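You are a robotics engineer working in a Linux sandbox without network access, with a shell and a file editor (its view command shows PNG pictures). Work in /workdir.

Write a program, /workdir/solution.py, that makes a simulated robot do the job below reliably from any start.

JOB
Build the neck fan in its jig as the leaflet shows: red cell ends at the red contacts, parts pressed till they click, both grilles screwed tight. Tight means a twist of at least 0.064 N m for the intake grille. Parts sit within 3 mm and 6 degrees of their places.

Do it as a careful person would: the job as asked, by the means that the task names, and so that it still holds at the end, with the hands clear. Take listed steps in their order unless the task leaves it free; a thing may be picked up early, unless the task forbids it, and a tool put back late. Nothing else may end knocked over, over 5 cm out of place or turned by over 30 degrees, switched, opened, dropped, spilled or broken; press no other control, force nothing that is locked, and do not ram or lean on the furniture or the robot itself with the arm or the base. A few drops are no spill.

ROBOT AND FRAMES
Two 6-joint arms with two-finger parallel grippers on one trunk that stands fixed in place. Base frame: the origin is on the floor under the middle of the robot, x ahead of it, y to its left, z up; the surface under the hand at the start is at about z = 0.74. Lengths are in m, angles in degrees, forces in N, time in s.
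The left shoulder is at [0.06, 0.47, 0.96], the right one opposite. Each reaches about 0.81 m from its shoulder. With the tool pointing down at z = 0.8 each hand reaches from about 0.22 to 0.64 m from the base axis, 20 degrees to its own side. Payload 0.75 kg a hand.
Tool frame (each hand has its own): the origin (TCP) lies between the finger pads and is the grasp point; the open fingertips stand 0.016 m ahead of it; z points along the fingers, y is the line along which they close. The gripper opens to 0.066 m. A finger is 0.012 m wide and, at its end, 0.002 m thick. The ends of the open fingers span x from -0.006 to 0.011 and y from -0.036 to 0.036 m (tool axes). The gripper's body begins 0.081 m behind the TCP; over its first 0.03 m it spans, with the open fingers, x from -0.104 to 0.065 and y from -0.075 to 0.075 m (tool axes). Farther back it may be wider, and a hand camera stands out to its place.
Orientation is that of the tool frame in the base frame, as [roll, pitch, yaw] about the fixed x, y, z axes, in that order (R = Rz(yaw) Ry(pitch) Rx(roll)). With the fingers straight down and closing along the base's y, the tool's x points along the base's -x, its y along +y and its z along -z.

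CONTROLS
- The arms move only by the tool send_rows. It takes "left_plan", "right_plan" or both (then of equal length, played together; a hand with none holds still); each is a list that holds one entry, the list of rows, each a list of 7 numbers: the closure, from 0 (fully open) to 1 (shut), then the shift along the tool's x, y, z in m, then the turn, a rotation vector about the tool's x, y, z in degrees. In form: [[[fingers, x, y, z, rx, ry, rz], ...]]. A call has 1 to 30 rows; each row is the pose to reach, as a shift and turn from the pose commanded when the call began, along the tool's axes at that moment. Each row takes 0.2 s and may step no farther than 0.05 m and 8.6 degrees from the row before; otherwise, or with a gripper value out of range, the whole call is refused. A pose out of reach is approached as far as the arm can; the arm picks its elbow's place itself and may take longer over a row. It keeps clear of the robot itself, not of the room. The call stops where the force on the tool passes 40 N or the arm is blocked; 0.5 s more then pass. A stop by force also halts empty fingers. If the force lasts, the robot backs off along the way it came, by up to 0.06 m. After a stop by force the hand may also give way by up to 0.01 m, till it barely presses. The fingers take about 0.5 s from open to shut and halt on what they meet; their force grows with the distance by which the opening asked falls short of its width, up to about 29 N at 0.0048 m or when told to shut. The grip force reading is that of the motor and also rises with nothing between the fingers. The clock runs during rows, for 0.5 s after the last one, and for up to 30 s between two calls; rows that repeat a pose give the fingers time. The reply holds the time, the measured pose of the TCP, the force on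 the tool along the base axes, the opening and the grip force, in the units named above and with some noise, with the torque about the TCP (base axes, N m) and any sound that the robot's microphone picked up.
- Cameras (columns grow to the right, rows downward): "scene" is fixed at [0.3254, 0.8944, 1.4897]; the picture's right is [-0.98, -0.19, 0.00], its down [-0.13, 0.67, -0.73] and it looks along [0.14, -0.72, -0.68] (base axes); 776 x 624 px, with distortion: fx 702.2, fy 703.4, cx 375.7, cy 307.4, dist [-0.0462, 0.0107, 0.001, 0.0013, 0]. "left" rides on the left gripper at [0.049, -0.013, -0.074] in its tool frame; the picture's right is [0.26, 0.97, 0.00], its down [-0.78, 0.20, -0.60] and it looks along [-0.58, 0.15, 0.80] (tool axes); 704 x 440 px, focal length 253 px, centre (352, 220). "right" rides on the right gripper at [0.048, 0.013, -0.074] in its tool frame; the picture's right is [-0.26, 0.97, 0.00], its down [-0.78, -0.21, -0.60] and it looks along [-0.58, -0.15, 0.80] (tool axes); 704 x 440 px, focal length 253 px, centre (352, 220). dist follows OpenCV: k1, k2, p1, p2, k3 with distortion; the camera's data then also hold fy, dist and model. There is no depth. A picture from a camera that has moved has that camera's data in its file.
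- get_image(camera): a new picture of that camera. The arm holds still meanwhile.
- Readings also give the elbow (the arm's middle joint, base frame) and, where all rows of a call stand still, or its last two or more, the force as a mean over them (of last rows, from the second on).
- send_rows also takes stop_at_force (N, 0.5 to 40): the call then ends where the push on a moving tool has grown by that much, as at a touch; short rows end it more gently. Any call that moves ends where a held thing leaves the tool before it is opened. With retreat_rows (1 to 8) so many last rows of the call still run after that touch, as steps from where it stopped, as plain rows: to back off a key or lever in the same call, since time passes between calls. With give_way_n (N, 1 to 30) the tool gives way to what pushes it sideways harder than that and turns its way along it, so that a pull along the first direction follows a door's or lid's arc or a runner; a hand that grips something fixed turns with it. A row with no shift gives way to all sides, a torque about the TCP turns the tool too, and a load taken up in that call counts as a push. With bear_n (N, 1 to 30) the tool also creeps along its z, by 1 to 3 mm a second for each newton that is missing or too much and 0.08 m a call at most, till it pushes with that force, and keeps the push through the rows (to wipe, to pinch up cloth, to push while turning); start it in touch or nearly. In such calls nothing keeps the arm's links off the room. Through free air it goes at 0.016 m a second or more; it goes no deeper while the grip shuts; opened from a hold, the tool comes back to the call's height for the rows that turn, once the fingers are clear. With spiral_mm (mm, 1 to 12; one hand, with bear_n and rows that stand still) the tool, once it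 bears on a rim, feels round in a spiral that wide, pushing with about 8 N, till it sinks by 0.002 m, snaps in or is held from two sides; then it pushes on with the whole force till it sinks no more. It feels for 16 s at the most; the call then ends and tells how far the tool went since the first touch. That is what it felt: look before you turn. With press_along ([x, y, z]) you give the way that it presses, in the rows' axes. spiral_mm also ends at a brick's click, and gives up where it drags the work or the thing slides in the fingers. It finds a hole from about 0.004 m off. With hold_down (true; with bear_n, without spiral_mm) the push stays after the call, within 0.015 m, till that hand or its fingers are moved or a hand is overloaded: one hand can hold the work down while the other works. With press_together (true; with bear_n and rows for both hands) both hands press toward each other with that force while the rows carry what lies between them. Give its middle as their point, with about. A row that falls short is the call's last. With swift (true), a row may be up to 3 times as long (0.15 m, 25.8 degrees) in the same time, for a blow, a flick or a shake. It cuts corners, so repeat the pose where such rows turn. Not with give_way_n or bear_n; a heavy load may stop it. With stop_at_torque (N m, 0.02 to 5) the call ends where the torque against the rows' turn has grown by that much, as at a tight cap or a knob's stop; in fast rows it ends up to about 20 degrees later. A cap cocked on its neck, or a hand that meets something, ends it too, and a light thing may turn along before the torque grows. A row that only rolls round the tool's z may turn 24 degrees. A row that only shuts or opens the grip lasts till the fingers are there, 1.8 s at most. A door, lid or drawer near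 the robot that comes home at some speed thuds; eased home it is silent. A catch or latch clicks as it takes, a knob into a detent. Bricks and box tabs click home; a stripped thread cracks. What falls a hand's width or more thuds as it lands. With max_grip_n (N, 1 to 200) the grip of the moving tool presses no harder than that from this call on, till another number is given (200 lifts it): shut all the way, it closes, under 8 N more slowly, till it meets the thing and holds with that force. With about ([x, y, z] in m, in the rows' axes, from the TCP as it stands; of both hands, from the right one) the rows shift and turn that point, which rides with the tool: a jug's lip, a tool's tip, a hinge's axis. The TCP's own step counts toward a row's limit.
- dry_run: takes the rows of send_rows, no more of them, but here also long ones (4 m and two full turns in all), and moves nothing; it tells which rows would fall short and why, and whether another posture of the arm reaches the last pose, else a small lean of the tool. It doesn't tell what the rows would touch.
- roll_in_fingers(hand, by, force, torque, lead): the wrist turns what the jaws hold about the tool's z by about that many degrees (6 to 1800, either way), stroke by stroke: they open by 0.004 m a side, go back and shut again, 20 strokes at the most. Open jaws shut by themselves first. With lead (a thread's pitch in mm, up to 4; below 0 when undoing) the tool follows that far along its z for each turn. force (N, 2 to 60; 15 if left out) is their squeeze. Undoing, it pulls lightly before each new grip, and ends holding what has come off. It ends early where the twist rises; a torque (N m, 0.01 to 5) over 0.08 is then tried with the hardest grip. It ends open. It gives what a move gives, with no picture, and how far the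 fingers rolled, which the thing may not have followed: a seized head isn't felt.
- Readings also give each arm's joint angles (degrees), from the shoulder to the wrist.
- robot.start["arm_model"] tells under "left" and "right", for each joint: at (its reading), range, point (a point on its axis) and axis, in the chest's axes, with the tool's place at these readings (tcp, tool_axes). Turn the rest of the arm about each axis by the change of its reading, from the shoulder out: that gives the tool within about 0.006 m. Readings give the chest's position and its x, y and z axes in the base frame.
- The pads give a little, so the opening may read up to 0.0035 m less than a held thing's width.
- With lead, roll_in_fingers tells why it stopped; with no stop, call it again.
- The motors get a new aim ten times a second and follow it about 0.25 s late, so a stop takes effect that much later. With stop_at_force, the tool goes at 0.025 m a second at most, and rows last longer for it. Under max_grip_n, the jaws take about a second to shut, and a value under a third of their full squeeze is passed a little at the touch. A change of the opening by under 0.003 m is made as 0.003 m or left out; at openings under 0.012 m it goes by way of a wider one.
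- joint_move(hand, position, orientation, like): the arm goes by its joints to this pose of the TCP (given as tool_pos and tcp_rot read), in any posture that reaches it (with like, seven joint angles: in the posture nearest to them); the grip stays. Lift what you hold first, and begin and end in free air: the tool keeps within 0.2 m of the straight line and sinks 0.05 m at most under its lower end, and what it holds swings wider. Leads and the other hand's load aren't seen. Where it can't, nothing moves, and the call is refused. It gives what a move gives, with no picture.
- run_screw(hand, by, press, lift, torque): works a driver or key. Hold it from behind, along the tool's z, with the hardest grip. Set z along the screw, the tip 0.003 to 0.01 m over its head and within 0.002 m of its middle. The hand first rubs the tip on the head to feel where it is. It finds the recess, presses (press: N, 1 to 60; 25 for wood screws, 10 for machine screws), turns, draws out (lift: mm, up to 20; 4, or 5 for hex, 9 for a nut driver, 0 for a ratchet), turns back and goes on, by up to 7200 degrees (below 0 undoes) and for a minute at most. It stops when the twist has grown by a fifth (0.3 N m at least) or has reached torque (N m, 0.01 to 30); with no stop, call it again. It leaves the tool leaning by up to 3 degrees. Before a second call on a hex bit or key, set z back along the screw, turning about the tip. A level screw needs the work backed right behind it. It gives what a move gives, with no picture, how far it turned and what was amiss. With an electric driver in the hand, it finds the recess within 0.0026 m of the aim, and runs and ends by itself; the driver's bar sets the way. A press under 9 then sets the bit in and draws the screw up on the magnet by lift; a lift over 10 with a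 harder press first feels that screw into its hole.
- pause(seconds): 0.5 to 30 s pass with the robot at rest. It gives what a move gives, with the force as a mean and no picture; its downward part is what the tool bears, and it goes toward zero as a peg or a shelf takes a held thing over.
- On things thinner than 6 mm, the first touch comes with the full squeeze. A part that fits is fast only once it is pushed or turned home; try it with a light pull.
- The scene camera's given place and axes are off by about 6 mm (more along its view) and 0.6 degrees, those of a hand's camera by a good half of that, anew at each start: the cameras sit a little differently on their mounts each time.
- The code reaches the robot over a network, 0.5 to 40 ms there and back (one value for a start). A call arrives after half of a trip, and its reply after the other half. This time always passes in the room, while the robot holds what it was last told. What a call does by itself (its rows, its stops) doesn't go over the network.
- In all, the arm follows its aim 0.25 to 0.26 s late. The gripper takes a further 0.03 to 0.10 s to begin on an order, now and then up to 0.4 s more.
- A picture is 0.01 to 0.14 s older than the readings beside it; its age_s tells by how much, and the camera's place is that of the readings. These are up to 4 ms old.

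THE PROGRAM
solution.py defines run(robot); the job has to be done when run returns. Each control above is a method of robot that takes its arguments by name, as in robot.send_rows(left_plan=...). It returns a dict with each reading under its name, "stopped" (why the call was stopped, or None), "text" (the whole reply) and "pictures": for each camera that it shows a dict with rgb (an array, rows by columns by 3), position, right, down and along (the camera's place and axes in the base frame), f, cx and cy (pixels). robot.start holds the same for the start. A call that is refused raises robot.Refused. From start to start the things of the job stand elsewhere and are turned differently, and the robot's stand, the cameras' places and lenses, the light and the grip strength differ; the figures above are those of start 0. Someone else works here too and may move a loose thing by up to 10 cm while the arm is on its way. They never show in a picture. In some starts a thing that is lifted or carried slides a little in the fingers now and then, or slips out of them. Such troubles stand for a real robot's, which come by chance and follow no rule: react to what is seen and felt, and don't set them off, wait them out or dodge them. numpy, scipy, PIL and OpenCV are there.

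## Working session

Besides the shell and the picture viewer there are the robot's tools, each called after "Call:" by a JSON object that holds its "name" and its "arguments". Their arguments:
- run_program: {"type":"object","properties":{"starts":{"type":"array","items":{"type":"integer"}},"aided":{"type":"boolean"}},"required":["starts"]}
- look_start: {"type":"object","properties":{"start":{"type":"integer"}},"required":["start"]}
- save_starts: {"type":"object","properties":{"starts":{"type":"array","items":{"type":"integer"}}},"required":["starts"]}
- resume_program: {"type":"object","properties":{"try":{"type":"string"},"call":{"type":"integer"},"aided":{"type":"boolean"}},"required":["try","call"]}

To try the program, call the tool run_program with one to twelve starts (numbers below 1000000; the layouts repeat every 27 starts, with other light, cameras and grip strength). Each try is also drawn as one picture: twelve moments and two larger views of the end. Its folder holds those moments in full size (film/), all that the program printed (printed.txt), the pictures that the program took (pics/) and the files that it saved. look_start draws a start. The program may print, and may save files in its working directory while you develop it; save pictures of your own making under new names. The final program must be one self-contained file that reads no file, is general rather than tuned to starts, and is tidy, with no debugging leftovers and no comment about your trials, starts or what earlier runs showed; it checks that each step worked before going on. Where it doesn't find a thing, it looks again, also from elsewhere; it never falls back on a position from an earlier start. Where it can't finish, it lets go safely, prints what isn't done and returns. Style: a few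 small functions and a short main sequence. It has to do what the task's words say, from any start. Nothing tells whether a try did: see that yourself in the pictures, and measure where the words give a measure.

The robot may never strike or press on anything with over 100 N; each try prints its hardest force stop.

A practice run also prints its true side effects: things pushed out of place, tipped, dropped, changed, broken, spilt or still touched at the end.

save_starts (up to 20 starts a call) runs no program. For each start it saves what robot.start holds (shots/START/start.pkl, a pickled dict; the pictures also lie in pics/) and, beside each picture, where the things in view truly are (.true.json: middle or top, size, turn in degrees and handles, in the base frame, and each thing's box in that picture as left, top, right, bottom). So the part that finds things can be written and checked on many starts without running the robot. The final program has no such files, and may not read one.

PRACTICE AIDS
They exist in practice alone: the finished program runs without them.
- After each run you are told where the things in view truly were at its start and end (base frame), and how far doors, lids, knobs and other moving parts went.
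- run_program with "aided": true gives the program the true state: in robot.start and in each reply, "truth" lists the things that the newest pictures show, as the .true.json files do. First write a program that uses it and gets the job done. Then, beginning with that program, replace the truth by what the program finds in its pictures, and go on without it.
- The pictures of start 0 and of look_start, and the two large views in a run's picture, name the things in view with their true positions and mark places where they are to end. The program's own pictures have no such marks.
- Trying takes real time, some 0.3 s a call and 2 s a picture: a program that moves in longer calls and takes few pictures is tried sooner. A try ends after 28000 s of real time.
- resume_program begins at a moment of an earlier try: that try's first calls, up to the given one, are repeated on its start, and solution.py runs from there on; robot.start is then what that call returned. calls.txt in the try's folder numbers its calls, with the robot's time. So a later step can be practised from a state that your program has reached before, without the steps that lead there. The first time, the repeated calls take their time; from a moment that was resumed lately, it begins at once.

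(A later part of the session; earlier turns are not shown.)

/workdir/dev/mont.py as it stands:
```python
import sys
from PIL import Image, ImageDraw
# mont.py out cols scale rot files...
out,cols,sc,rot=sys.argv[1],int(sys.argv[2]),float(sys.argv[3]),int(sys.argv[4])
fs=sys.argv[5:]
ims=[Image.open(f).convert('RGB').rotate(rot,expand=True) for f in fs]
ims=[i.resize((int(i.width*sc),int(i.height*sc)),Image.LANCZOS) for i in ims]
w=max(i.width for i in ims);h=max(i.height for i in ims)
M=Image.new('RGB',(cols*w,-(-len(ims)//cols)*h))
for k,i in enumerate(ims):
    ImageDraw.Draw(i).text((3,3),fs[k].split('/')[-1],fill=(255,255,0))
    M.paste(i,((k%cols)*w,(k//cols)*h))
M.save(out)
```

View /workdir/v/a.png

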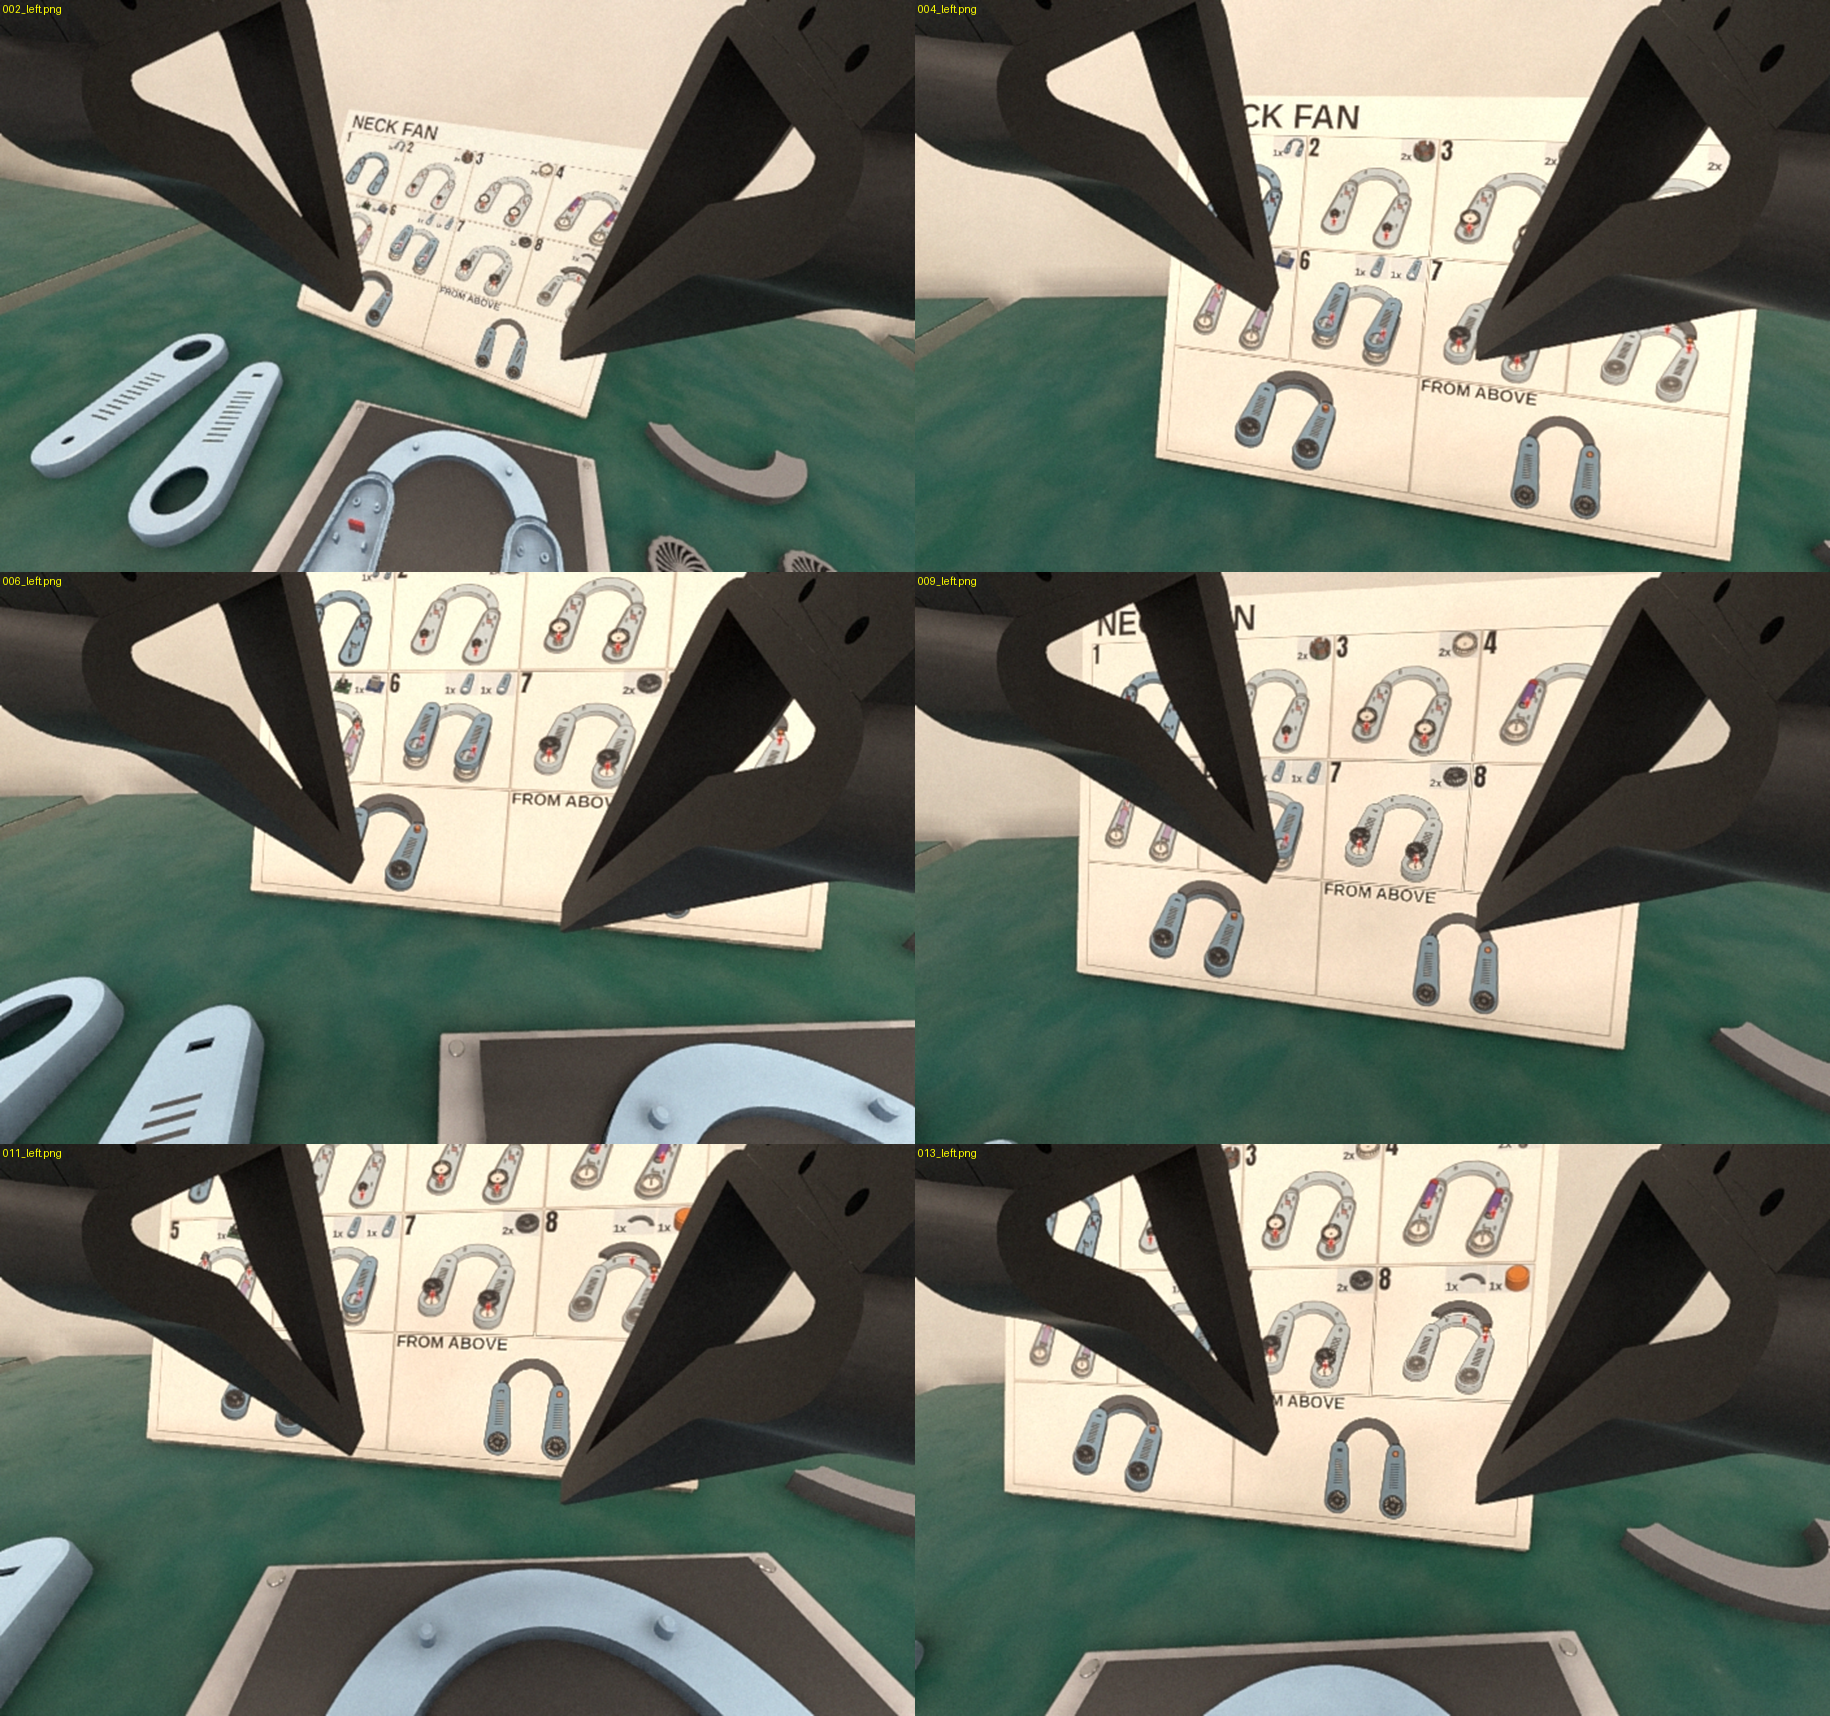

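```bash
cd /workdir && P=runs/003_start0/pics; python3 dev/mont.py v/a.png 2 1.3 180 $P/019_left.png $P/021_left.png $P/023_left.png $P/025_left.png; cat $P/019_left.json
```

```text
{"position": [0.3867, 0.25, 0.8601], "right": [-0.2532, 0.9674, -0.0119], "down": [0.7724, 0.2095, 0.5996], "along": [0.5825, 0.1426, -0.8002], "f": 253.0, "cx": 352.0, "cy": 220.0, "age_s": 0.041}
```

View /workdir/v/a.png

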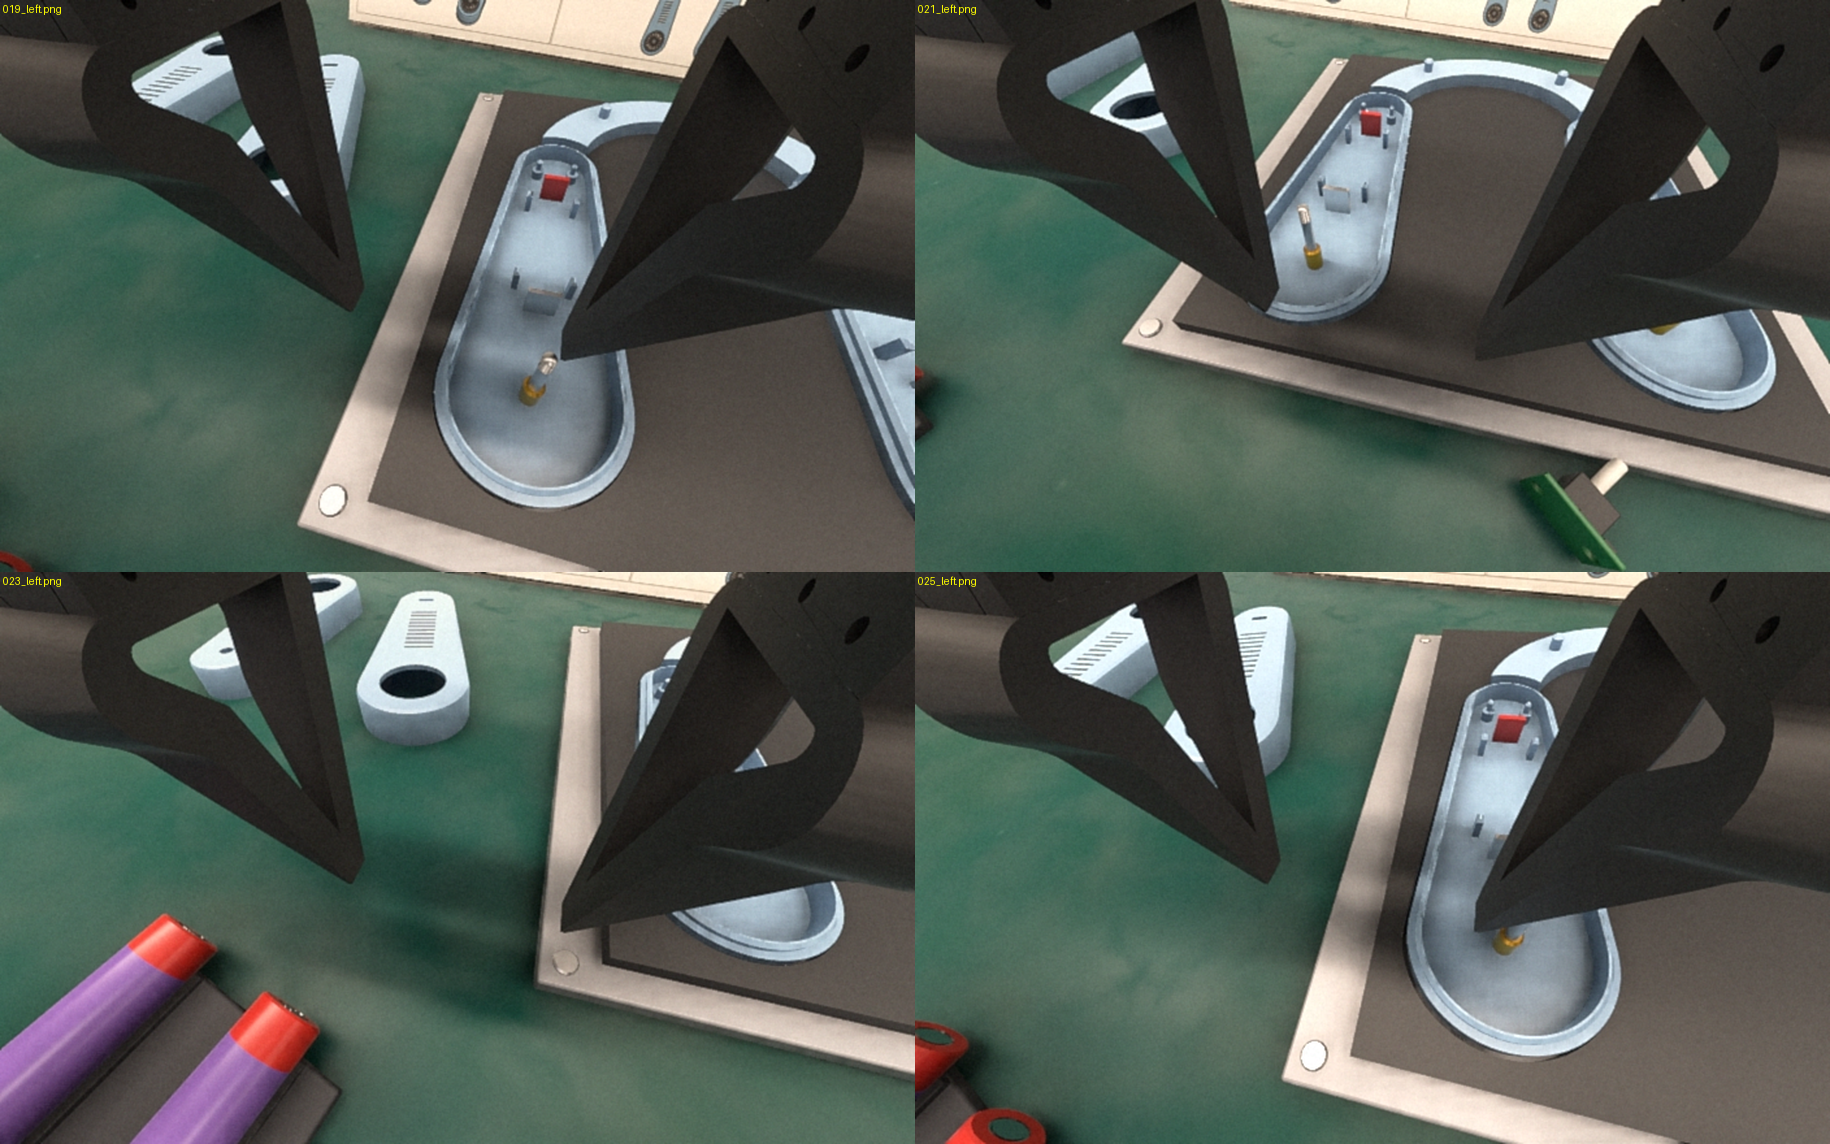

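```bash
cd /workdir && cat > dev/base.py <<'E'
import numpy as np, cv2, pickle, time
from scipy.spatial.transform import Rotation as Rot
np.set_printoptions(precision=4, suppress=True, linewidth=170)
DOWN = np.diag([-1., 1., -1.])
def Rz(a): return Rot.from_euler('z', a, degrees=True).as_matrix()
def Ry(a): return Rot.from_euler('y', a, degrees=True).as_matrix()
def Rx(a): return Rot.from_euler('x', a, degrees=True).as_matrix()
def pose(R=np.eye(3), p=(0, 0, 0)):
    T = np.eye(4); T[:3, :3] = R; T[:3, 3] = p; return T
inv = np.linalg.inv
SIGN = {'left': -1, 'right': 1}
TOOL0 = np.array([[0, 0, 1.], [0, 1, 0], [-1, 0, 0]])
LT = 0.1997
def fk(side, q):
    s = SIGN[side]
    R = Rz(s * q[0]) @ Ry(q[1]); p = np.array([0.06, -0.47 * s, 0.96]) + R @ [0.06, 0, 0.3]
    R = R @ Ry(q[2] - 90); p = p + R @ [0.3, 0, 0]
    R = R @ Rx(s * q[3]) @ Ry(q[4]) @ Rx(s * q[5])
    return pose(R @ TOOL0, p + R @ [LT, 0, 0])
def ik(side, T):
    s = SIGN[side]
    w = T[:3, 3] - LT * T[:3, 2] - [0.06, -0.47 * s, 0.96]
    az = np.degrees(np.arctan2(w[1], w[0])); d = np.linalg.norm(w); a = np.hypot(0.06, 0.3); b = 0.3
    c = (d * d - a * a - b * b) / (2 * a * b)
    if abs(c) > 1: return None
    e = np.arccos(c); off = np.degrees(np.arctan2(0.06, 0.3))
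    q2 = np.degrees(np.arctan2(np.hypot(w[0], w[1]), w[2]) - np.arctan2(b * np.sin(e), a + b * np.cos(e))) - off
    q3 = np.degrees(e) + off
    M = (Rz(az) @ Ry(q2 + q3 - 90)).T @ T[:3, :3] @ TOOL0.T
    q4, q5, q6 = Rot.from_matrix(M).as_euler('XYX', degrees=True)
    return np.array([s * az, q2, q3, s * q4, q5, s * q6])
LOG = []
class Arm:
    def __init__(s, robot, side):
        s.robot, s.side = robot, side
        s.note(robot.start)
        s.C, s.g = s.T.copy(), 0.
    def note(s, r):
        s.r = r
        s.T = pose(Rot.from_euler('xyz', r[s.side + '_tcp_rot'], degrees=True).as_matrix(), r[s.side + '_tool_pos'])
        s.f = np.array(r[s.side + '_force'])
        s.w = r[s.side + '_gripper_width']
        s.qr = np.array(r[s.side + '_joint angles'])[[0, 1, 3, 4, 5, 6]]
        s.q = ik(s.side, s.T)
    def rows(s, Ts, g=None, **kw):
        g = s.g if g is None else g
        rows = []
        for T in Ts:
            D = inv(s.C) @ T
            rows.append([float(x) for x in (g, *D[:3, 3], *Rot.from_matrix(D[:3, :3]).as_rotvec(degrees=True))])
        r = s.robot.send_rows(**{s.side + '_plan': [rows]}, **kw)
        s.note(r); s.C, s.g = Ts[-1].copy(), g
        if r['stopped']: print('STOP', r['stopped']); s.C = s.T.copy()
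        LOG.append(dict(kind='move', side=s.side, C=s.C.copy(), T=s.T.copy(), qr=s.qr, f=s.f, t=r['t'], text=r['text']))
        return r
    def go(s, T, g=None, step=0.04, hold=0, **kw):
        d = T[:3, 3] - s.C[:3, 3]
        rv = Rot.from_matrix(T[:3, :3] @ s.C[:3, :3].T).as_rotvec()
        n = int(max(1, np.ceil(np.linalg.norm(d) / step), np.ceil(np.degrees(np.linalg.norm(rv)) / 8)))
        Ts = [pose(Rot.from_rotvec(rv * k / n).as_matrix() @ s.C[:3, :3], s.C[:3, 3] + d * k / n) for k in range(1, n + 1)]
        for X in Ts:
            q = ik(s.side, X)
            if q is None or q[2] < 18: print('unreachable', X[:3, 3]); return None
        return s.rows(Ts + [T] * hold, g, **kw)
    def pause(s, t):
        r = s.robot.pause(seconds=t); s.note(r)
        LOG.append(dict(kind='pause', side=s.side, C=s.C.copy(), T=s.T.copy(), qr=s.qr, f=s.f, t=r['t'], text=r['text']))
    def look(s, tag=''):
        r = s.robot.get_image(camera=s.side); p = r['pictures'][s.side]
        LOG.append(dict(kind='pic', side=s.side, C=s.C.copy(), T=s.T.copy(), qr=s.qr, w=s.w, pic=p, tag=tag, truth=r.get('truth')))
        return p
    def rep(s, tag=''):
        print(tag, 't %.1f' % s.r['t'], 'err mm', np.round((s.T - s.C)[:3, 3] * 1000, 1), 'qerr', np.round(s.q - ik(s.side, s.C), 2), 'f', s.f, 'w', s.w)
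def save(): pickle.dump(LOG, open('log.pkl', 'wb'))
E
cat dev/base.py > solution.py; cat >> solution.py <<'E'
def run(robot):
    L = Arm(robot, 'left')
    print(L.qr, L.q, fk('left', L.qr)[:3, 3], L.T[:3, 3])
    R = Arm(robot, 'right')
    print(R.qr, R.q, fk('right', R.qr)[:3, 3], R.T[:3, 3])
    print(robot.dry_run(left_plan=[[[0, 0, 0, 0.05, 0, 0, 0], [0, -0.5, 0, 0.05, 0, 0, 0]]]))
    print(robot.dry_run(left_plan=[[[0, 0, 0, 0.0, 0, 0, 0]]]))
    T0 = pose(DOWN, [0.45, 0.1, 0.87])
    L.go(T0); L.rep('arrive')
    for t in (0.5, 1, 2, 5, 20): L.pause(t); L.rep('pause')
    q0 = ik('left', T0); print(q0)
    for j in range(6):
        for d in (0.25, 0.5, 0.75, 1, 1.5, 2, 3, 2.5, 2, 1.5, 1, 0.5, 0, -1, -2, 0):
            q = q0.copy(); q[j] += d
            L.go(fk('left', q)); print(j, d, 'q-q0', np.round(L.q - q0, 2), L.f)
    save()
E
```

```text
(no output)
```

Call:
{"name": "run_program", "arguments": {"starts": [8]}}

```text
start 8: the program ran to its end; ended at 104 s after 104 calls; force stops 0; side effects: none; picture: runs/004_start8/film.png
truly, at the start (base frame, m): blower motor middle [0.227, -0.139, 0.745], turned 140.0 degrees; white impeller middle [0.331, -0.133, 0.749], turned 38.0 degrees; purple cell middle [0.221, 0.35, 0.754], turned -87.0 degrees; socket cover middle [0.478, 0.298, 0.749], turned -96.0 degrees; intake grille middle [0.385, -0.059, 0.745], turned -79.0 degrees; blower motor middle [0.574, -0.148, 0.745], turned 134.0 degrees; white impeller middle [0.218, 0.118, 0.749], turned -92.0 degrees; purple cell middle [0.223, 0.306, 0.754], turned -87.0 degrees; switch board middle [0.258, 0.438, 0.746], turned 35.0 degrees; button cover middle [0.494, 0.389, 0.749], turned -88.0 degrees; intake grille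 middle [0.446, -0.241, 0.745], turned 81.0 degrees; orange button middle [0.228, -0.205, 0.745], turned -178.0 degrees; neck pad middle [0.483, -0.115, 0.747], turned -90.0 degrees; neck fan shell middle [0.403, 0.12, 0.765], turned -90.0 degrees; cell cradle middle [0.222, 0.33, 0.744], turned -87.0 degrees; leaflet middle [0.715, 0.107, 0.873], turned -83.0 degrees
truly, at the end (base frame, m): blower motor middle [0.227, -0.139, 0.745], turned 140.0 degrees; white impeller middle [0.331, -0.133, 0.749], turned 38.0 degrees; purple cell middle [0.221, 0.35, 0.754], turned -87.0 degrees; socket cover middle [0.478, 0.298, 0.749], turned -96.0 degrees; intake grille middle [0.385, -0.059, 0.745], turned -79.0 degrees; blower motor middle [0.574, -0.148, 0.745], turned 134.0 degrees; white impeller middle [0.218, 0.118, 0.749], turned -92.0 degrees; purple cell middle [0.223, 0.306, 0.754], turned -87.0 degrees; switch board middle [0.258, 0.438, 0.746], turned 35.0 degrees; button cover middle [0.494, 0.389, 0.749], turned -88.0 degrees; intake grille middle [0.446, -0.241, 0.745], turned 81.0 degrees; orange button middle [0.228, -0.205, 0.745], turned -178.0 degrees; neck pad middle [0.483, -0.115, 0.747], turned -90.0 degrees; neck fan shell middle [0.403, 0.12, 0.765], turned -90.0 degrees; leaflet middle [0.715, 0.107, 0.873], turned -83.0 degrees; cell cradle middle [0.222, 0.33, 0.744], turned -87.0 degrees
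.42  1.82  0.37  0.04] [-0.9  1.7  0.1]
3 1 q-q0 [-0.04  0.09 -0.27  1.23  0.28  0.08] [0.1 0.  0.4]
3 0.5 q-q0 [-0.06  0.19 -0.45  0.72  0.42 -0.03] [-3.3  3.3  0.1]
3 0 q-q0 [-0.1   0.13 -0.36  0.21  0.44 -0.05] [-3.4  3.2 -0.3]
3 -1 q-q0 [-0.03  0.28 -0.6  -0.44  0.59 -0.03] [-1.7  2.7  0.2]
3 -2 q-q0 [-0.04  0.22 -0.42 -1.53  0.09  0.03] [ 2.7 -2.3  0.8]
3 0 q-q0 [-0.06  0.26 -0.5  -0.07  0.31 -0.04] [ 1.3 -0.9  1.5]
4 0.25 q-q0 [-0.06  0.2  -0.44 -0.    0.37  0.04] [ 1.  -0.7 -0.2]
4 0.5 q-q0 [-0.06  0.18 -0.36 -0.    0.33  0.04] [ 3.  -3.   0.3]
4 0.75 q-q0 [-0.02  0.15 -0.33  0.12  1.03  0.05] [-1.2  1.   0.5]
4 1 q-q0 [-0.02  0.15 -0.33  0.12  1.03  0.05] [ 0.2  0.5 -0.1]
4 1.5 q-q0 [-0.07  0.24 -0.42  0.25  1.75 -0.03] [-0.9  1.2  0.3]
4 2 q-q0 [-0.06  0.24 -0.41  0.24  1.87 -0.02] [ 2.1 -1.6  0.7]
4 3 q-q0 [-0.05  0.26 -0.48  0.21  3.2  -0.03] [-0.3  0.6  0.4]
4 2.5 q-q0 [-0.05  0.27 -0.5   0.14  3.27 -0.02] [-3.   3.6  1.1]
4 2 q-q0 [-0.06  0.2  -0.32  0.15  2.46 -0.02] [-1.1  0.8  0.2]
4 1.5 q-q0 [-0.07  0.3  -0.53  0.17  1.87 -0.02] [ 0.6 -1.2 -0.3]
4 1 q-q0 [-0.07  0.25 -0.44  0.33  1.55 -0.05] [-1.2 -0.3  0.5]
4 0.5 q-q0 [-0.06  0.24 -0.4   0.05  0.94  0.02] [-1.3  1.3  0.3]
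4 0 q-q0 [-0.08  0.26 -0.49  0.21  0.44 -0.03] [ 0.2 -0.8  0.6]
4 -1 q-q0 [-0.08  0.27 -0.43  0.24 -0.47 -0.03] [-2.1  1.2  0.6]
4 -2 q-q0 [-0.04  0.26 -0.42  0.18 -1.1   0.01] [-2.3  2.3 -0.3]
4 0 q-q0 [-0.06  0.28 -0.49  0.14  0.36  0.01] [-2.7  1.2 -0.5]
5 0.25 q-q0 [-0.08  0.24 -0.42  0.21  0.4  -0.03] [-1.2  1.1  0.2]
5 0.5 q-q0 [-0.09  0.25 -0.42  0.14  0.32  0.28] [0.2 0.8 0.8]
5 0.75 q-q0 [-0.07  0.21 -0.34  0.07  0.21  0.31] [0.3 0.4 1.4]
5 1 q-q0 [-0.07  0.32 -0.59  0.13  0.84  0.39] [-5.2  5.5  1.6]
5 1.5 q-q0 [-0.03  0.33 -0.57  0.14  0.52  1.34] [0.3 0.2 0.9]
5 2 q-q0 [-0.03  0.34 -0.59  0.07  0.46  1.65] [-0.6 -0.4  1.3]
5 3 q-q0 [-0.04  0.33 -0.57  0.01  0.52  2.56] [-4.3  3.2 -0.2]
5 2.5 q-q0 [-0.05  0.34 -0.62  0.22  0.49  2.6 ] [-1.2  1.3 -0.2]
5 2 q-q0 [-0.04  0.33 -0.62  0.15  0.42  2.52] [ 0.5 -0.4  0.5]
5 1.5 q-q0 [-0.06  0.38 -0.7   0.07  0.39  1.92] [ 0.7 -1.1  1.1]
5 1 q-q0 [-0.07  0.27 -0.52  0.07  0.46  1.21] [-3.2  2.6  0.6]
5 0.5 q-q0 [-0.08  0.29 -0.56  0.07  0.48  1.21] [-3.3  3.2  0. ]
5 0 q-q0 [-0.06  0.35 -0.67 -0.    0.6   0.74] [-0.5  1.7  0.6]
5 -1 q-q0 [-0.06  0.31 -0.57  0.14  0.41 -0.59] [-3.2  1.9  0.5]
5 -2 q-q0 [-0.05  0.32 -0.58  0.06  0.48 -1.66] [ 0.2 -1.2  0.5]
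5 0 q-q0 [-0.06  0.33 -0.59 -0.    0.4  -0.36] [ 0.3 -0.3  1.7]
```

```bash
cd /workdir/runs/004_start8; ls; head -12 printed.txt | cut -c1-900;  python3 - <<'E'
import pickle,sys,numpy as np
sys.path.insert(0,'/workdir/dev')
from base import *
L=pickle.load(open('log.pkl','rb'))
q0=ik('left',L[0]['C'])
M=L[6:]
for j in range(6):
    print('joint',j)
    print(' cmd ',' '.join('%6.2f'%(ik('left',e['C'])-q0)[j] for e in M[j*16:j*16+16]))
    print(' read',' '.join('%6.2f'%(e['qr']-q0)[j] for e in M[j*16:j*16+16]))
    print(' ik  ',' '.join('%6.2f'%(ik('left',e['T'])-q0)[j] for e in M[j*16:j*16+16]))
for e in M[16:48]: print(e['qr'], np.round((e['T']-e['C'])[:3,3]*1e3,1))
E
```

```text
calls.txt
film
film.png
log.pkl
pics
printed.txt
solution.py
[51.  12.2 82.9 -0.1 86.1 50.8] [50.9814 12.1334 83.0555 -0.0902 86.0284 50.7825] [0.3225 0.1464 1.0142] [0.3223 0.1468 1.0139]
[51.3 13.6 83.3  0.  84.4 51. ] [51.2993 13.4886 83.3612 -0.0077 84.4308 50.9931] [ 0.324  -0.1405  1.0018] [ 0.3237 -0.1409  1.0023]
{'stopped': None, 'text': 'left hand would fall short: row 2 (row 2: the arm is stretched; short by 0.296 m and 0.0 degrees; no clear posture reaches the last pose from here)', 'left hand would fall short': 'row 2 (row 2: the arm is stretched; short by 0.296 m and 0.0 degrees; no clear posture reaches the last pose from here)', 'pictures': {}}
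{'stopped': None, 'text': 'every row is in reach', 'every row is in reach': '', 'pictures': {}}
arrive t 1.6 err mm [-3.5 -0.2  0.7] qerr [ 0.28 -0.14  0.12 -0.01  0.58  0.38] f [-6.3  4.7 -0.2] w 0.066
pause t 2.6 err mm [-3.1 -1.3  1. ] qerr [ 0.28 -0.02 -0.15  0.14  0.6   0.25] f [-6.4  5.3  0.4] w 0.066
pause t 4.1 err mm [-2.8 -1.4  1. ] qerr [ 0.29 -0.02 -0.17  0.06  0.54  0.28] f [-5.4  4.2  0.1] w 0.066
pause t 6.6 err mm [-2.6 -1.6  0.8] qerr [ 0.29  0.06 -0.27  0.06  0.56  0.28] f [-4.2  3.8  0.4] w 0.066
pause t 12.2 err mm [-1.8 -1.6  0.9] qerr [ 0.21  0.14 -0.43  0.14  0.58  0.17] f [-3.8  3.8  1.6] w 0.066
pause t 32.7 err mm [-0.6 -1.8  0.3] qerr [ 0.13  0.29 -0.6   0.14  0.45  0.2 ] f [-2.5  2.5  0.1] w 0.066
[43.4926 42.3063 61.5373 -0.     76.1564 43.4926]
0 0.25 q-q0 [ 0.12  0.32 -0.62  0.14  0.45  0.19] [0.  0.6 1.3]
joint 0
 cmd    0.25   0.50   0.75   1.00   1.50   2.00   3.00   2.50   2.00   1.50   1.00   0.50   0.00  -1.00  -2.00   0.00
 read   0.11   0.11   0.41   0.61   1.11   1.81   2.81   2.81   2.31   1.81   1.31   0.91   0.41  -0.59  -1.69  -0.19
 ik     0.12   0.17   0.47   0.65   1.08   1.78   2.79   2.79   2.31   1.86   1.29   0.85   0.39  -0.65  -1.70  -0.15
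joint 1
 cmd    0.25   0.50   0.75   1.00   1.50   2.00   3.00   2.50   2.00   1.50   1.00   0.50  -0.00  -1.00  -2.00   0.00
 read   0.49   0.49   0.79   0.89   1.39   1.99   2.99   3.09   3.09   3.09   2.69   2.39   1.79   0.79  -0.11  -0.11
 ik     0.40   0.42   0.71   0.74   1.26   1.89   2.90   2.94   2.98   3.00   2.60   2.26   1.78   0.63  -0.19  -0.25
joint 2
 cmd    0.25   0.50   0.75   1.00   1.50   2.00   3.00   2.50   2.00   1.50   1.00   0.50   0.00  -1.00  -2.00   0.00
 read  -0.24  -0.24   0.26   0.26   0.56   1.06   2.06   2.06   1.66   1.56   0.86   0.36  -0.44  -1.34  -2.14  -1.24
 ik    -0.09  -0.12   0.33   0.39   0.76   1.24   2.14   2.16   1.81   1.74   1.02   0.53  -0.37  -1.11  -2.05  -1.04
joint 3
 cmd    0.25   0.50   0.75   1.00   1.50   2.00   3.00   2.50   2.00   1.50   1.00   0.50  -0.00  -1.00  -2.00  -0.00
 read   0.10   0.50   0.90   0.90   1.50   1.80   2.90   2.90   2.40   1.80   1.30   0.80   0.20  -0.40  -1.50  -0.10
 ik     0.00   0.51   0.81   0.80   1.38   1.82   2.83   2.83   2.40   1.82   1.23   0.72   0.21  -0.44  -1.53  -0.07
joint 4
 cmd    0.25   0.50   0.75   1.00   1.50   2.00   3.00   2.50   2.00   1.50   1.00   0.50  -0.00  -1.00  -2.00  -0.00
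 read   0.44   0.44   1.14   1.14   1.84   1.94   3.24   3.34   2.64   1.84   1.64   1.04   0.44  -0.36  -0.96   0.34
 ik     0.37   0.33   1.03   1.03   1.75   1.87   3.20   3.27   2.46   1.87   1.55   0.94   0.44  -0.47  -1.10   0.36
joint 5
 cmd    0.25   0.50   0.75   1.00   1.50   2.00   3.00   2.50   2.00   1.50   1.00   0.50  -0.00  -1.00  -2.00  -0.00
 read  -0.09   0.21   0.21   0.41   1.31   1.61   2.41   2.51   2.51   1.91   1.21   1.21   0.71  -0.59  -1.69  -0.39
 ik    -0.03   0.28   0.31   0.39   1.34   1.65   2.56   2.60   2.52   1.92   1.21   1.21   0.74  -0.59  -1.66  -0.36
[43.4 42.8 60.7  0.2 76.6 43.5] [ 1.4 -0.9  1.4]
[43.4 42.8 60.9  0.2 76.3 43.5] [ 2.1 -1.4  3.3]
[43.4 43.1 60.9  0.1 76.5 43.4] [ 1.9 -0.2  3.2]
[43.4 43.2 60.9  0.1 76.5 43.5] [ 2.  -0.6  4.8]
[43.4 43.7 61.   0.3 76.4 43.5] [ 1.  -0.7  3.8]
[43.4 44.3 61.   0.3 76.6 43.5] [ 0.9 -0.4  3.1]
[43.4 45.3 61.   0.2 76.5 43.5] [ 1.6 -0.2  2.9]
[43.4 45.4 61.   0.1 76.8 43.5] [-0.2  1.2 -2.4]
[43.4 45.4 61.   0.1 76.8 43.5] [-0.9  1.7 -7.1]
[43.4 45.4 61.   0.1 76.9 43.5] [ -1.8   2.3 -11.5]
[43.4 45.  60.9  0.4 76.7 43.5] [ -1.8   1.6 -12.6]
[43.4 44.7 60.9  0.1 77.  43.5] [ -2.3   2.8 -14.5]
[43.4 44.1 60.9  0.2 76.8 43.5] [ -1.4   1.7 -13.6]
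[43.4 43.1 60.9  0.2 76.8 43.5] [ -1.7   1.8 -13.1]
[43.4 42.2 60.9  0.2 76.9 43.5] [ -1.8   1.7 -14.3]
[43.4 42.2 60.9  0.2 76.5 43.5] [ 1.5 -1.   4.7]
[43.4 42.2 61.3  0.2 76.1 43.5] [ 2.1 -1.2  3.8]
[43.4 42.2 61.3  0.  76.4 43.5] [ 2.5 -1.2  4.7]
[43.4 42.2 61.8  0.2 76.1 43.5] [ 2.  -1.4  3.4]
[43.4 42.3 61.8  0.3 76.2 43.5] [ 2.2 -2.1  4.3]
[43.4 42.2 62.1  0.1 76.5 43.5] [ 2.6 -1.5  5.5]
[43.4 42.3 62.6  0.2 76.7 43.5] [ 2.2 -1.5  4.7]
[43.4 42.3 63.6  0.2 76.4 43.5] [ 3.1 -2.5  5. ]
[43.4 42.4 63.6  0.2 76.5 43.5] [ 0.7 -0.1  1.5]
[43.4 42.5 63.2  0.1 76.8 43.5] [-0.8  1.4  0.3]
[43.4 42.5 63.1  0.1 76.6 43.5] [-1.4  2.  -1.7]
[43.4 42.5 62.4  0.1 76.7 43.5] [-1.   1.6 -0.7]
[43.4 42.5 61.9  0.1 76.7 43.5] [-1.2  1.7 -1.4]
[43.4 42.6 61.1  0.1 76.9 43.5] [-0.5  1.1 -0.1]
[43.4 42.6 60.2  0.1 76.8 43.5] [-0.8  1.1 -0.7]
[43.4 42.6 59.4  0.1 76.9 43.5] [-1.4  2.1 -2. ]
[43.4 42.6 60.3  0.1 76.7 43.5] [ 2.6 -1.7  3.8]
```

```bash
cd /workdir && cat >> dev/base.py <<'E'
def cam_pose(p): return pose(np.c_[p['right'], p['down'], p['along']], p['position'])
def view(arm, target, yaw, tilt, dist, px=(352, 120)):
    X = inv(pose(Rot.from_euler('xyz', arm.robot.start[arm.side + '_tcp_rot'], degrees=True).as_matrix(), arm.robot.start[arm.side + '_tool_pos'])) @ cam_pose(arm.robot.start['pictures'][arm.side])
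    R = Rz(yaw) @ Ry(-tilt) @ DOWN
    ray = np.array([(px[0] - 352) / 253, (px[1] - 220) / 253, 1]); ray /= np.linalg.norm(ray)
    return pose(R, np.array(target) - R @ (X[:3, 3] + X[:3, :3] @ ray * dist))
def goj(arm, T, **kw):
    q0, q1 = ik(arm.side, arm.C), ik(arm.side, T)
    if q1 is None or q1[2] < 18 or abs(q1[5]) > 172 or q1[4] > 124: print('unreachable', T[:3, 3]); return None
    n = 1
    while True:
        Ts = [fk(arm.side, q0 + (q1 - q0) * k / n) for k in range(n + 1)]
        if all(np.linalg.norm(a[:3, 3] - b[:3, 3]) < 0.04 and Rot.from_matrix(a[:3, :3].T @ b[:3, :3]).magnitude() < 0.14 for a, b in zip(Ts, Ts[1:])): break
        n += 1
    Ts = Ts[1:] + [Ts[-1]] * 2
    while Ts:
        r = arm.rows(Ts[:20], **kw); Ts = Ts[20:]
    return r
E
cat dev/base.py > solution.py; cat >> solution.py <<'E'
def run(robot):
    L = Arm(robot, 'left'); R = Arm(robot, 'right')
    goj(R, pose(DOWN, [0.3, -0.35, 1.0]))
    def shot(A, tgt, yaw, tilt, dist, tag, zmin):
        T = view(A, tgt, yaw, tilt, dist)
        if T[2, 3] < zmin: print('low', tag, T[2, 3]); return
        if goj(A, T): A.look(tag); A.rep(tag)
    cx, cy = 0.403, 0.12
    for yaw in (0, -60, -120, 60, 110):
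        shot(L, [cx, cy, 0.76], yaw, 0, 0.24, 'shell', 0.83)
    for dx, dy in ((-0.08, 0.07), (0.03, 0.06), (0.09, 0), (0.03, -0.06), (-0.08, -0.07)):
        for yaw in ((0, -90, 90) if dy > 0 else (90, 0, -90)):
            shot(L, [cx + dx, cy + dy, 0.76], yaw, 5, 0.15, 'shell%.2f_%.2f' % (dx, dy), 0.825)
    goj(L, pose(DOWN, [0.35, 0.25, 0.9]))
    for name, p in (('socket cover', [0.478, 0.298]), ('button cover', [0.494, 0.389]), ('cells', [0.222, 0.33]), ('switch', [0.258, 0.438])):
        for yaw in (0, -90, 90):
            shot(L, [*p, 0.75], yaw, 0, 0.125 if name in ('cells', 'switch') else 0.16, name, 0.79)
    goj(L, pose(DOWN, [0.3, 0.35, 1.0]))
    goj(R, pose(DOWN, [0.3, -0.2, 0.9]))
    for name, p in (('motor', [0.227, -0.139]), ('button', [0.228, -0.205]), ('impeller', [0.331, -0.133]), ('grille', [0.446, -0.241]), ('pad', [0.483, -0.115])):
        for yaw in (0, 90):
            shot(R, [*p, 0.75], yaw, 0, 0.125 if name != 'pad' else 0.16, name, 0.79)
    goj(R, pose(DOWN, [0.3, -0.2, 0.9]))
    save()
E
```

```text
(no output)
```

Call:
{"name": "run_program", "arguments": {"starts": [8]}}

```text
start 8: the program ran to its end; ended at 167 s after 98 calls; force stops 0; side effects: none; picture: runs/005_start8/film.png
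truly, at the start (base frame, m): blower motor middle [0.227, -0.139, 0.745], turned 140.0 degrees; white impeller middle [0.331, -0.133, 0.749], turned 38.0 degrees; purple cell middle [0.221, 0.35, 0.754], turned -87.0 degrees; socket cover middle [0.478, 0.298, 0.749], turned -96.0 degrees; intake grille middle [0.385, -0.059, 0.745], turned -79.0 degrees; blower motor middle [0.574, -0.148, 0.745], turned 134.0 degrees; white impeller middle [0.218, 0.118, 0.749], turned -92.0 degrees; purple cell middle [0.223, 0.306, 0.754], turned -87.0 degrees; switch board middle [0.258, 0.438, 0.746], turned 35.0 degrees; button cover middle [0.494, 0.389, 0.749], turned -88.0 degrees; intake grille middle [0.446, -0.241, 0.745], turned 81.0 degrees; orange button middle [0.228, -0.205, 0.745], turned -178.0 degrees; neck pad middle [0.483, -0.115, 0.747], turned -90.0 degrees; neck fan shell middle [0.403, 0.12, 0.765], turned -90.0 degrees; cell cradle middle [0.222, 0.33, 0.744], turned -87.0 degrees; leaflet middle [0.715, 0.107, 0.873], turned -83.0 degrees
truly, at the end (base frame, m): blower motor middle [0.227, -0.139, 0.745], turned 140.0 degrees; white impeller middle [0.331, -0.133, 0.749], turned 38.0 degrees; purple cell middle [0.221, 0.35, 0.754], turned -87.0 degrees; socket cover middle [0.478, 0.298, 0.749], turned -96.0 degrees; intake grille middle [0.385, -0.059, 0.745], turned -79.0 degrees; blower motor middle [0.574, -0.148, 0.745], turned 134.0 degrees; white impeller middle [0.218, 0.118, 0.749], turned -92.0 degrees; purple cell middle [0.223, 0.306, 0.754], turned -87.0 degrees; switch board middle [0.258, 0.438, 0.746], turned 35.0 degrees; button cover middle [0.494, 0.389, 0.749], turned -88.0 degrees; intake grille middle [0.446, -0.241,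 0.745], turned 81.0 degrees; orange button middle [0.228, -0.205, 0.745], turned -178.0 degrees; neck pad middle [0.483, -0.115, 0.747], turned -90.0 degrees; cell cradle middle [0.222, 0.33, 0.744], turned -87.0 degrees; neck fan shell middle [0.403, 0.12, 0.765], turned -90.0 degrees
0.04  0.54  0.07] f [ 2.3 -4.4 -2. ] w 0.066
socket cover t 82.6 err mm [-3.5 -2.   0.9] qerr [ 0.15 -0.32  0.36  0.66  0.27  0.01] f [-4.8  1.5  1.4] w 0.066
socket cover t 85.9 err mm [ 0.3 -0.1  0.8] qerr [-0.25  0.01 -0.2   0.68  0.27  0.09] f [-0.3  0.5  0.2] w 0.066
socket cover t 92.0 err mm [-2.2 -4.6 -6.2] qerr [ 0.43  1.14 -0.63  0.58  0.48 -0.69] f [ 5.5 -2.6 -2.2] w 0.066
button cover t 95.4 err mm [-2.5 -5.4 -5.6] qerr [ 0.4   0.83 -0.21  0.92  0.26 -0.11] f [ 1.8 -0.9 -2.1] w 0.066
button cover t 98.7 err mm [-0.5 -0.7 -7.3] qerr [-0.28  1.34 -0.72  1.01  0.53 -0.35] f [ 6.2 -0.6 -2.1] w 0.066
button cover t 104.8 err mm [-1.  -5.9 -6.4] qerr [ 0.43  1.17 -0.6   0.91  0.32 -0.89] f [ 4.9 -0.6 -2. ] w 0.066
cells t 108.2 err mm [ 3.3 -2.   0.3] qerr [-0.5   0.4  -0.73  0.88  0.25 -0.76] f [ 3.6 -2.3 -1.9] w 0.066
cells t 110.3 err mm [5.9 7.4 0.6] qerr [-2.5  -0.3   0.21  0.29 -0.08 33.45] f [ 1.1 -0.3 -2.2] w 0.066
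cells t 114.1 err mm [  5.8 -16.8   1.4] qerr [  2.52   1.39  -2.55   0.07   0.43 -56.74] f [ 4.4  0.1 -1.8] w 0.066
switch t 117.5 err mm [  54.7 -110.8    1.9] qerr [ 19.5   10.71 -17.79   0.97   6.74 -39.89] f [-3.2  0.7  1.5] w 0.066
switch t 120.8 err mm [ 47.3 -89.9  -0.1] qerr [ 15.37  10.14 -15.93   0.55   5.85 -42.89] f [ 2.2 -1.4 -2. ] w 0.066
switch t 126.9 err mm [  74.4 -100.5    2. ] qerr [ 18.37  12.49 -20.08   0.97   7.51 -41.82] f [-3.2  1.3  0.6] w 0.066
motor t 133.9 err mm [4.  2.9 4.8] qerr [-0.23 -0.43 -0.55 -0.2   0.2  -0.09] f [0.7 0.9 2.6] w 0.066
motor t 137.3 err mm [ 3.1 -1.   2.3] qerr [-0.39 -0.39  0.1  -0.26 -0.02  0.19] f [-2.8 -2.7  2.1] w 0.066
button t 140.6 err mm [ 0.1  3.  -0.7] qerr [ 0.43  0.41 -0.5  -0.36  0.05  0.02] f [ 3.   3.3 -2.5] w 0.066
button t 144.0 err mm [ 0.6 -1.4  1.7] qerr [-0.15 -0.47  0.31 -0.19 -0.02  0.4 ] f [-2.  -3.6  2. ] w 0.066
impeller t 147.3 err mm [-2.   1.8  1.9] qerr [ 0.36 -0.37  0.22 -0.02 -0.14 -0.32] f [-1.8 -1.6  0.8] w 0.066
impeller t 150.7 err mm [ 0.5 -2.2  1.7] qerr [-0.27 -0.31  0.17  0.12  0.34  0.55] f [-3.8 -4.1  1.2] w 0.066
grille t 154.0 err mm [-4.3  2.7  1.1] qerr [ 0.42 -0.41  0.53  0.4   0.05 -0.42] f [-3.1 -2.3  0.9] w 0.066
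grille t 157.4 err mm [-0.8 -0.   1.3] qerr [-0.11 -0.25  0.16  0.45  0.09  0.43] f [-1.8 -1.6  0.9] w 0.066
pad t 160.8 err mm [-0.5 -1.8  0.5] qerr [-0.23 -0.34  0.54  0.36 -0.1  -0.42] f [-5.7 -4.5  1.1] w 0.066
pad t 164.1 err mm [-0.6 -0.2  1. ] qerr [-0.07 -0.09 -0.03  0.28  0.28  0.26] f [-1.8 -2.2  1.1] w 0.066
```

```bash
cd /workdir/runs/005_start8; python3 - <<'E'
import pickle,sys,numpy as np
sys.path.insert(0,'/workdir/dev')
from base import *
L=pickle.load(open('log.pkl','rb'))
k=0
for e in L:
    if e['kind']=='pic':
        cv2.imwrite('/workdir/v/p%02d.png'%k, e['pic']['rgb'][:,:,::-1]); print(k,e['tag'],end=' | '); k+=1
    else:
        ex=[l for l in e['text'].split('\n') if not l.startswith(('left_','right_','t:','chest','left joints','right joints'))]
        if ex: print('\n',ex, e['qr'], ik(e['side'],e['C']), e['C'][:3,3])
E
cd /workdir; python3 dev/mont.py v/a.png 2 1.3 180 v/p00.png v/p01.png v/p05.png v/p06.png v/p08.png v/p09.png
```

```text
0 shell | 1 shell | 2 shell | 3 shell | 4 shell | 5 shell-0.08_0.07 | 6 shell-0.08_0.07 | 7 shell-0.08_0.07 | 8 shell0.03_0.06 | 9 shell0.03_0.06 | 10 shell0.03_0.06 | 11 shell0.09_0.00 | 12 shell0.09_0.00 | 13 shell0.09_0.00 | 14 shell0.03_-0.06 | 15 shell0.03_-0.06 | 16 shell0.03_-0.06 | 17 shell-0.08_-0.07 | 18 shell-0.08_-0.07 | 19 shell-0.08_-0.07 | 20 socket cover | 21 socket cover | 22 socket cover | 23 button cover | 24 button cover | 25 button cover | 26 cells | 
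 ["left hand out of reach, approached as far as the arm can: row 8 (row 8: the arm would meet the robot's body; short by 0.001 m and 6.0 degrees)"] [ 40.7   3.3 146.6   0.3  30.  -13.5] [ 43.1832   3.4625 146.5593  -0.      29.9782 -46.8168] [0.2262 0.314  0.7963]
27 cells | 
 ["left hand out of reach, approached as far as the arm can: row 12 (row 12: the arm would meet the robot's body; short by 0.002 m and 9.0 degrees)"] [ 40.7   1.2 149.3   0.2  28.7  70.9] [ 38.8198   0.2451 151.2848  -0.      28.4701 105.3416] [0.2192 0.3419 0.7963]

 ["left hand out of reach, approached as far as the arm can: row 1 (row 1: the arm would meet the robot's body; short by 0.001 m and 7.0 degrees)"] [ 40.7   1.2 149.4   0.2  28.7  71.2] [ 38.1653  -0.2375 151.9936  -0.      28.2439 128.1653] [0.2178 0.346  0.7963]
28 cells | 29 switch | 30 switch | 31 switch | 32 motor | 33 motor | 34 button | 35 button | 36 impeller | 37 impeller | 38 grille | 39 grille | 40 pad | 41 pad | 
```

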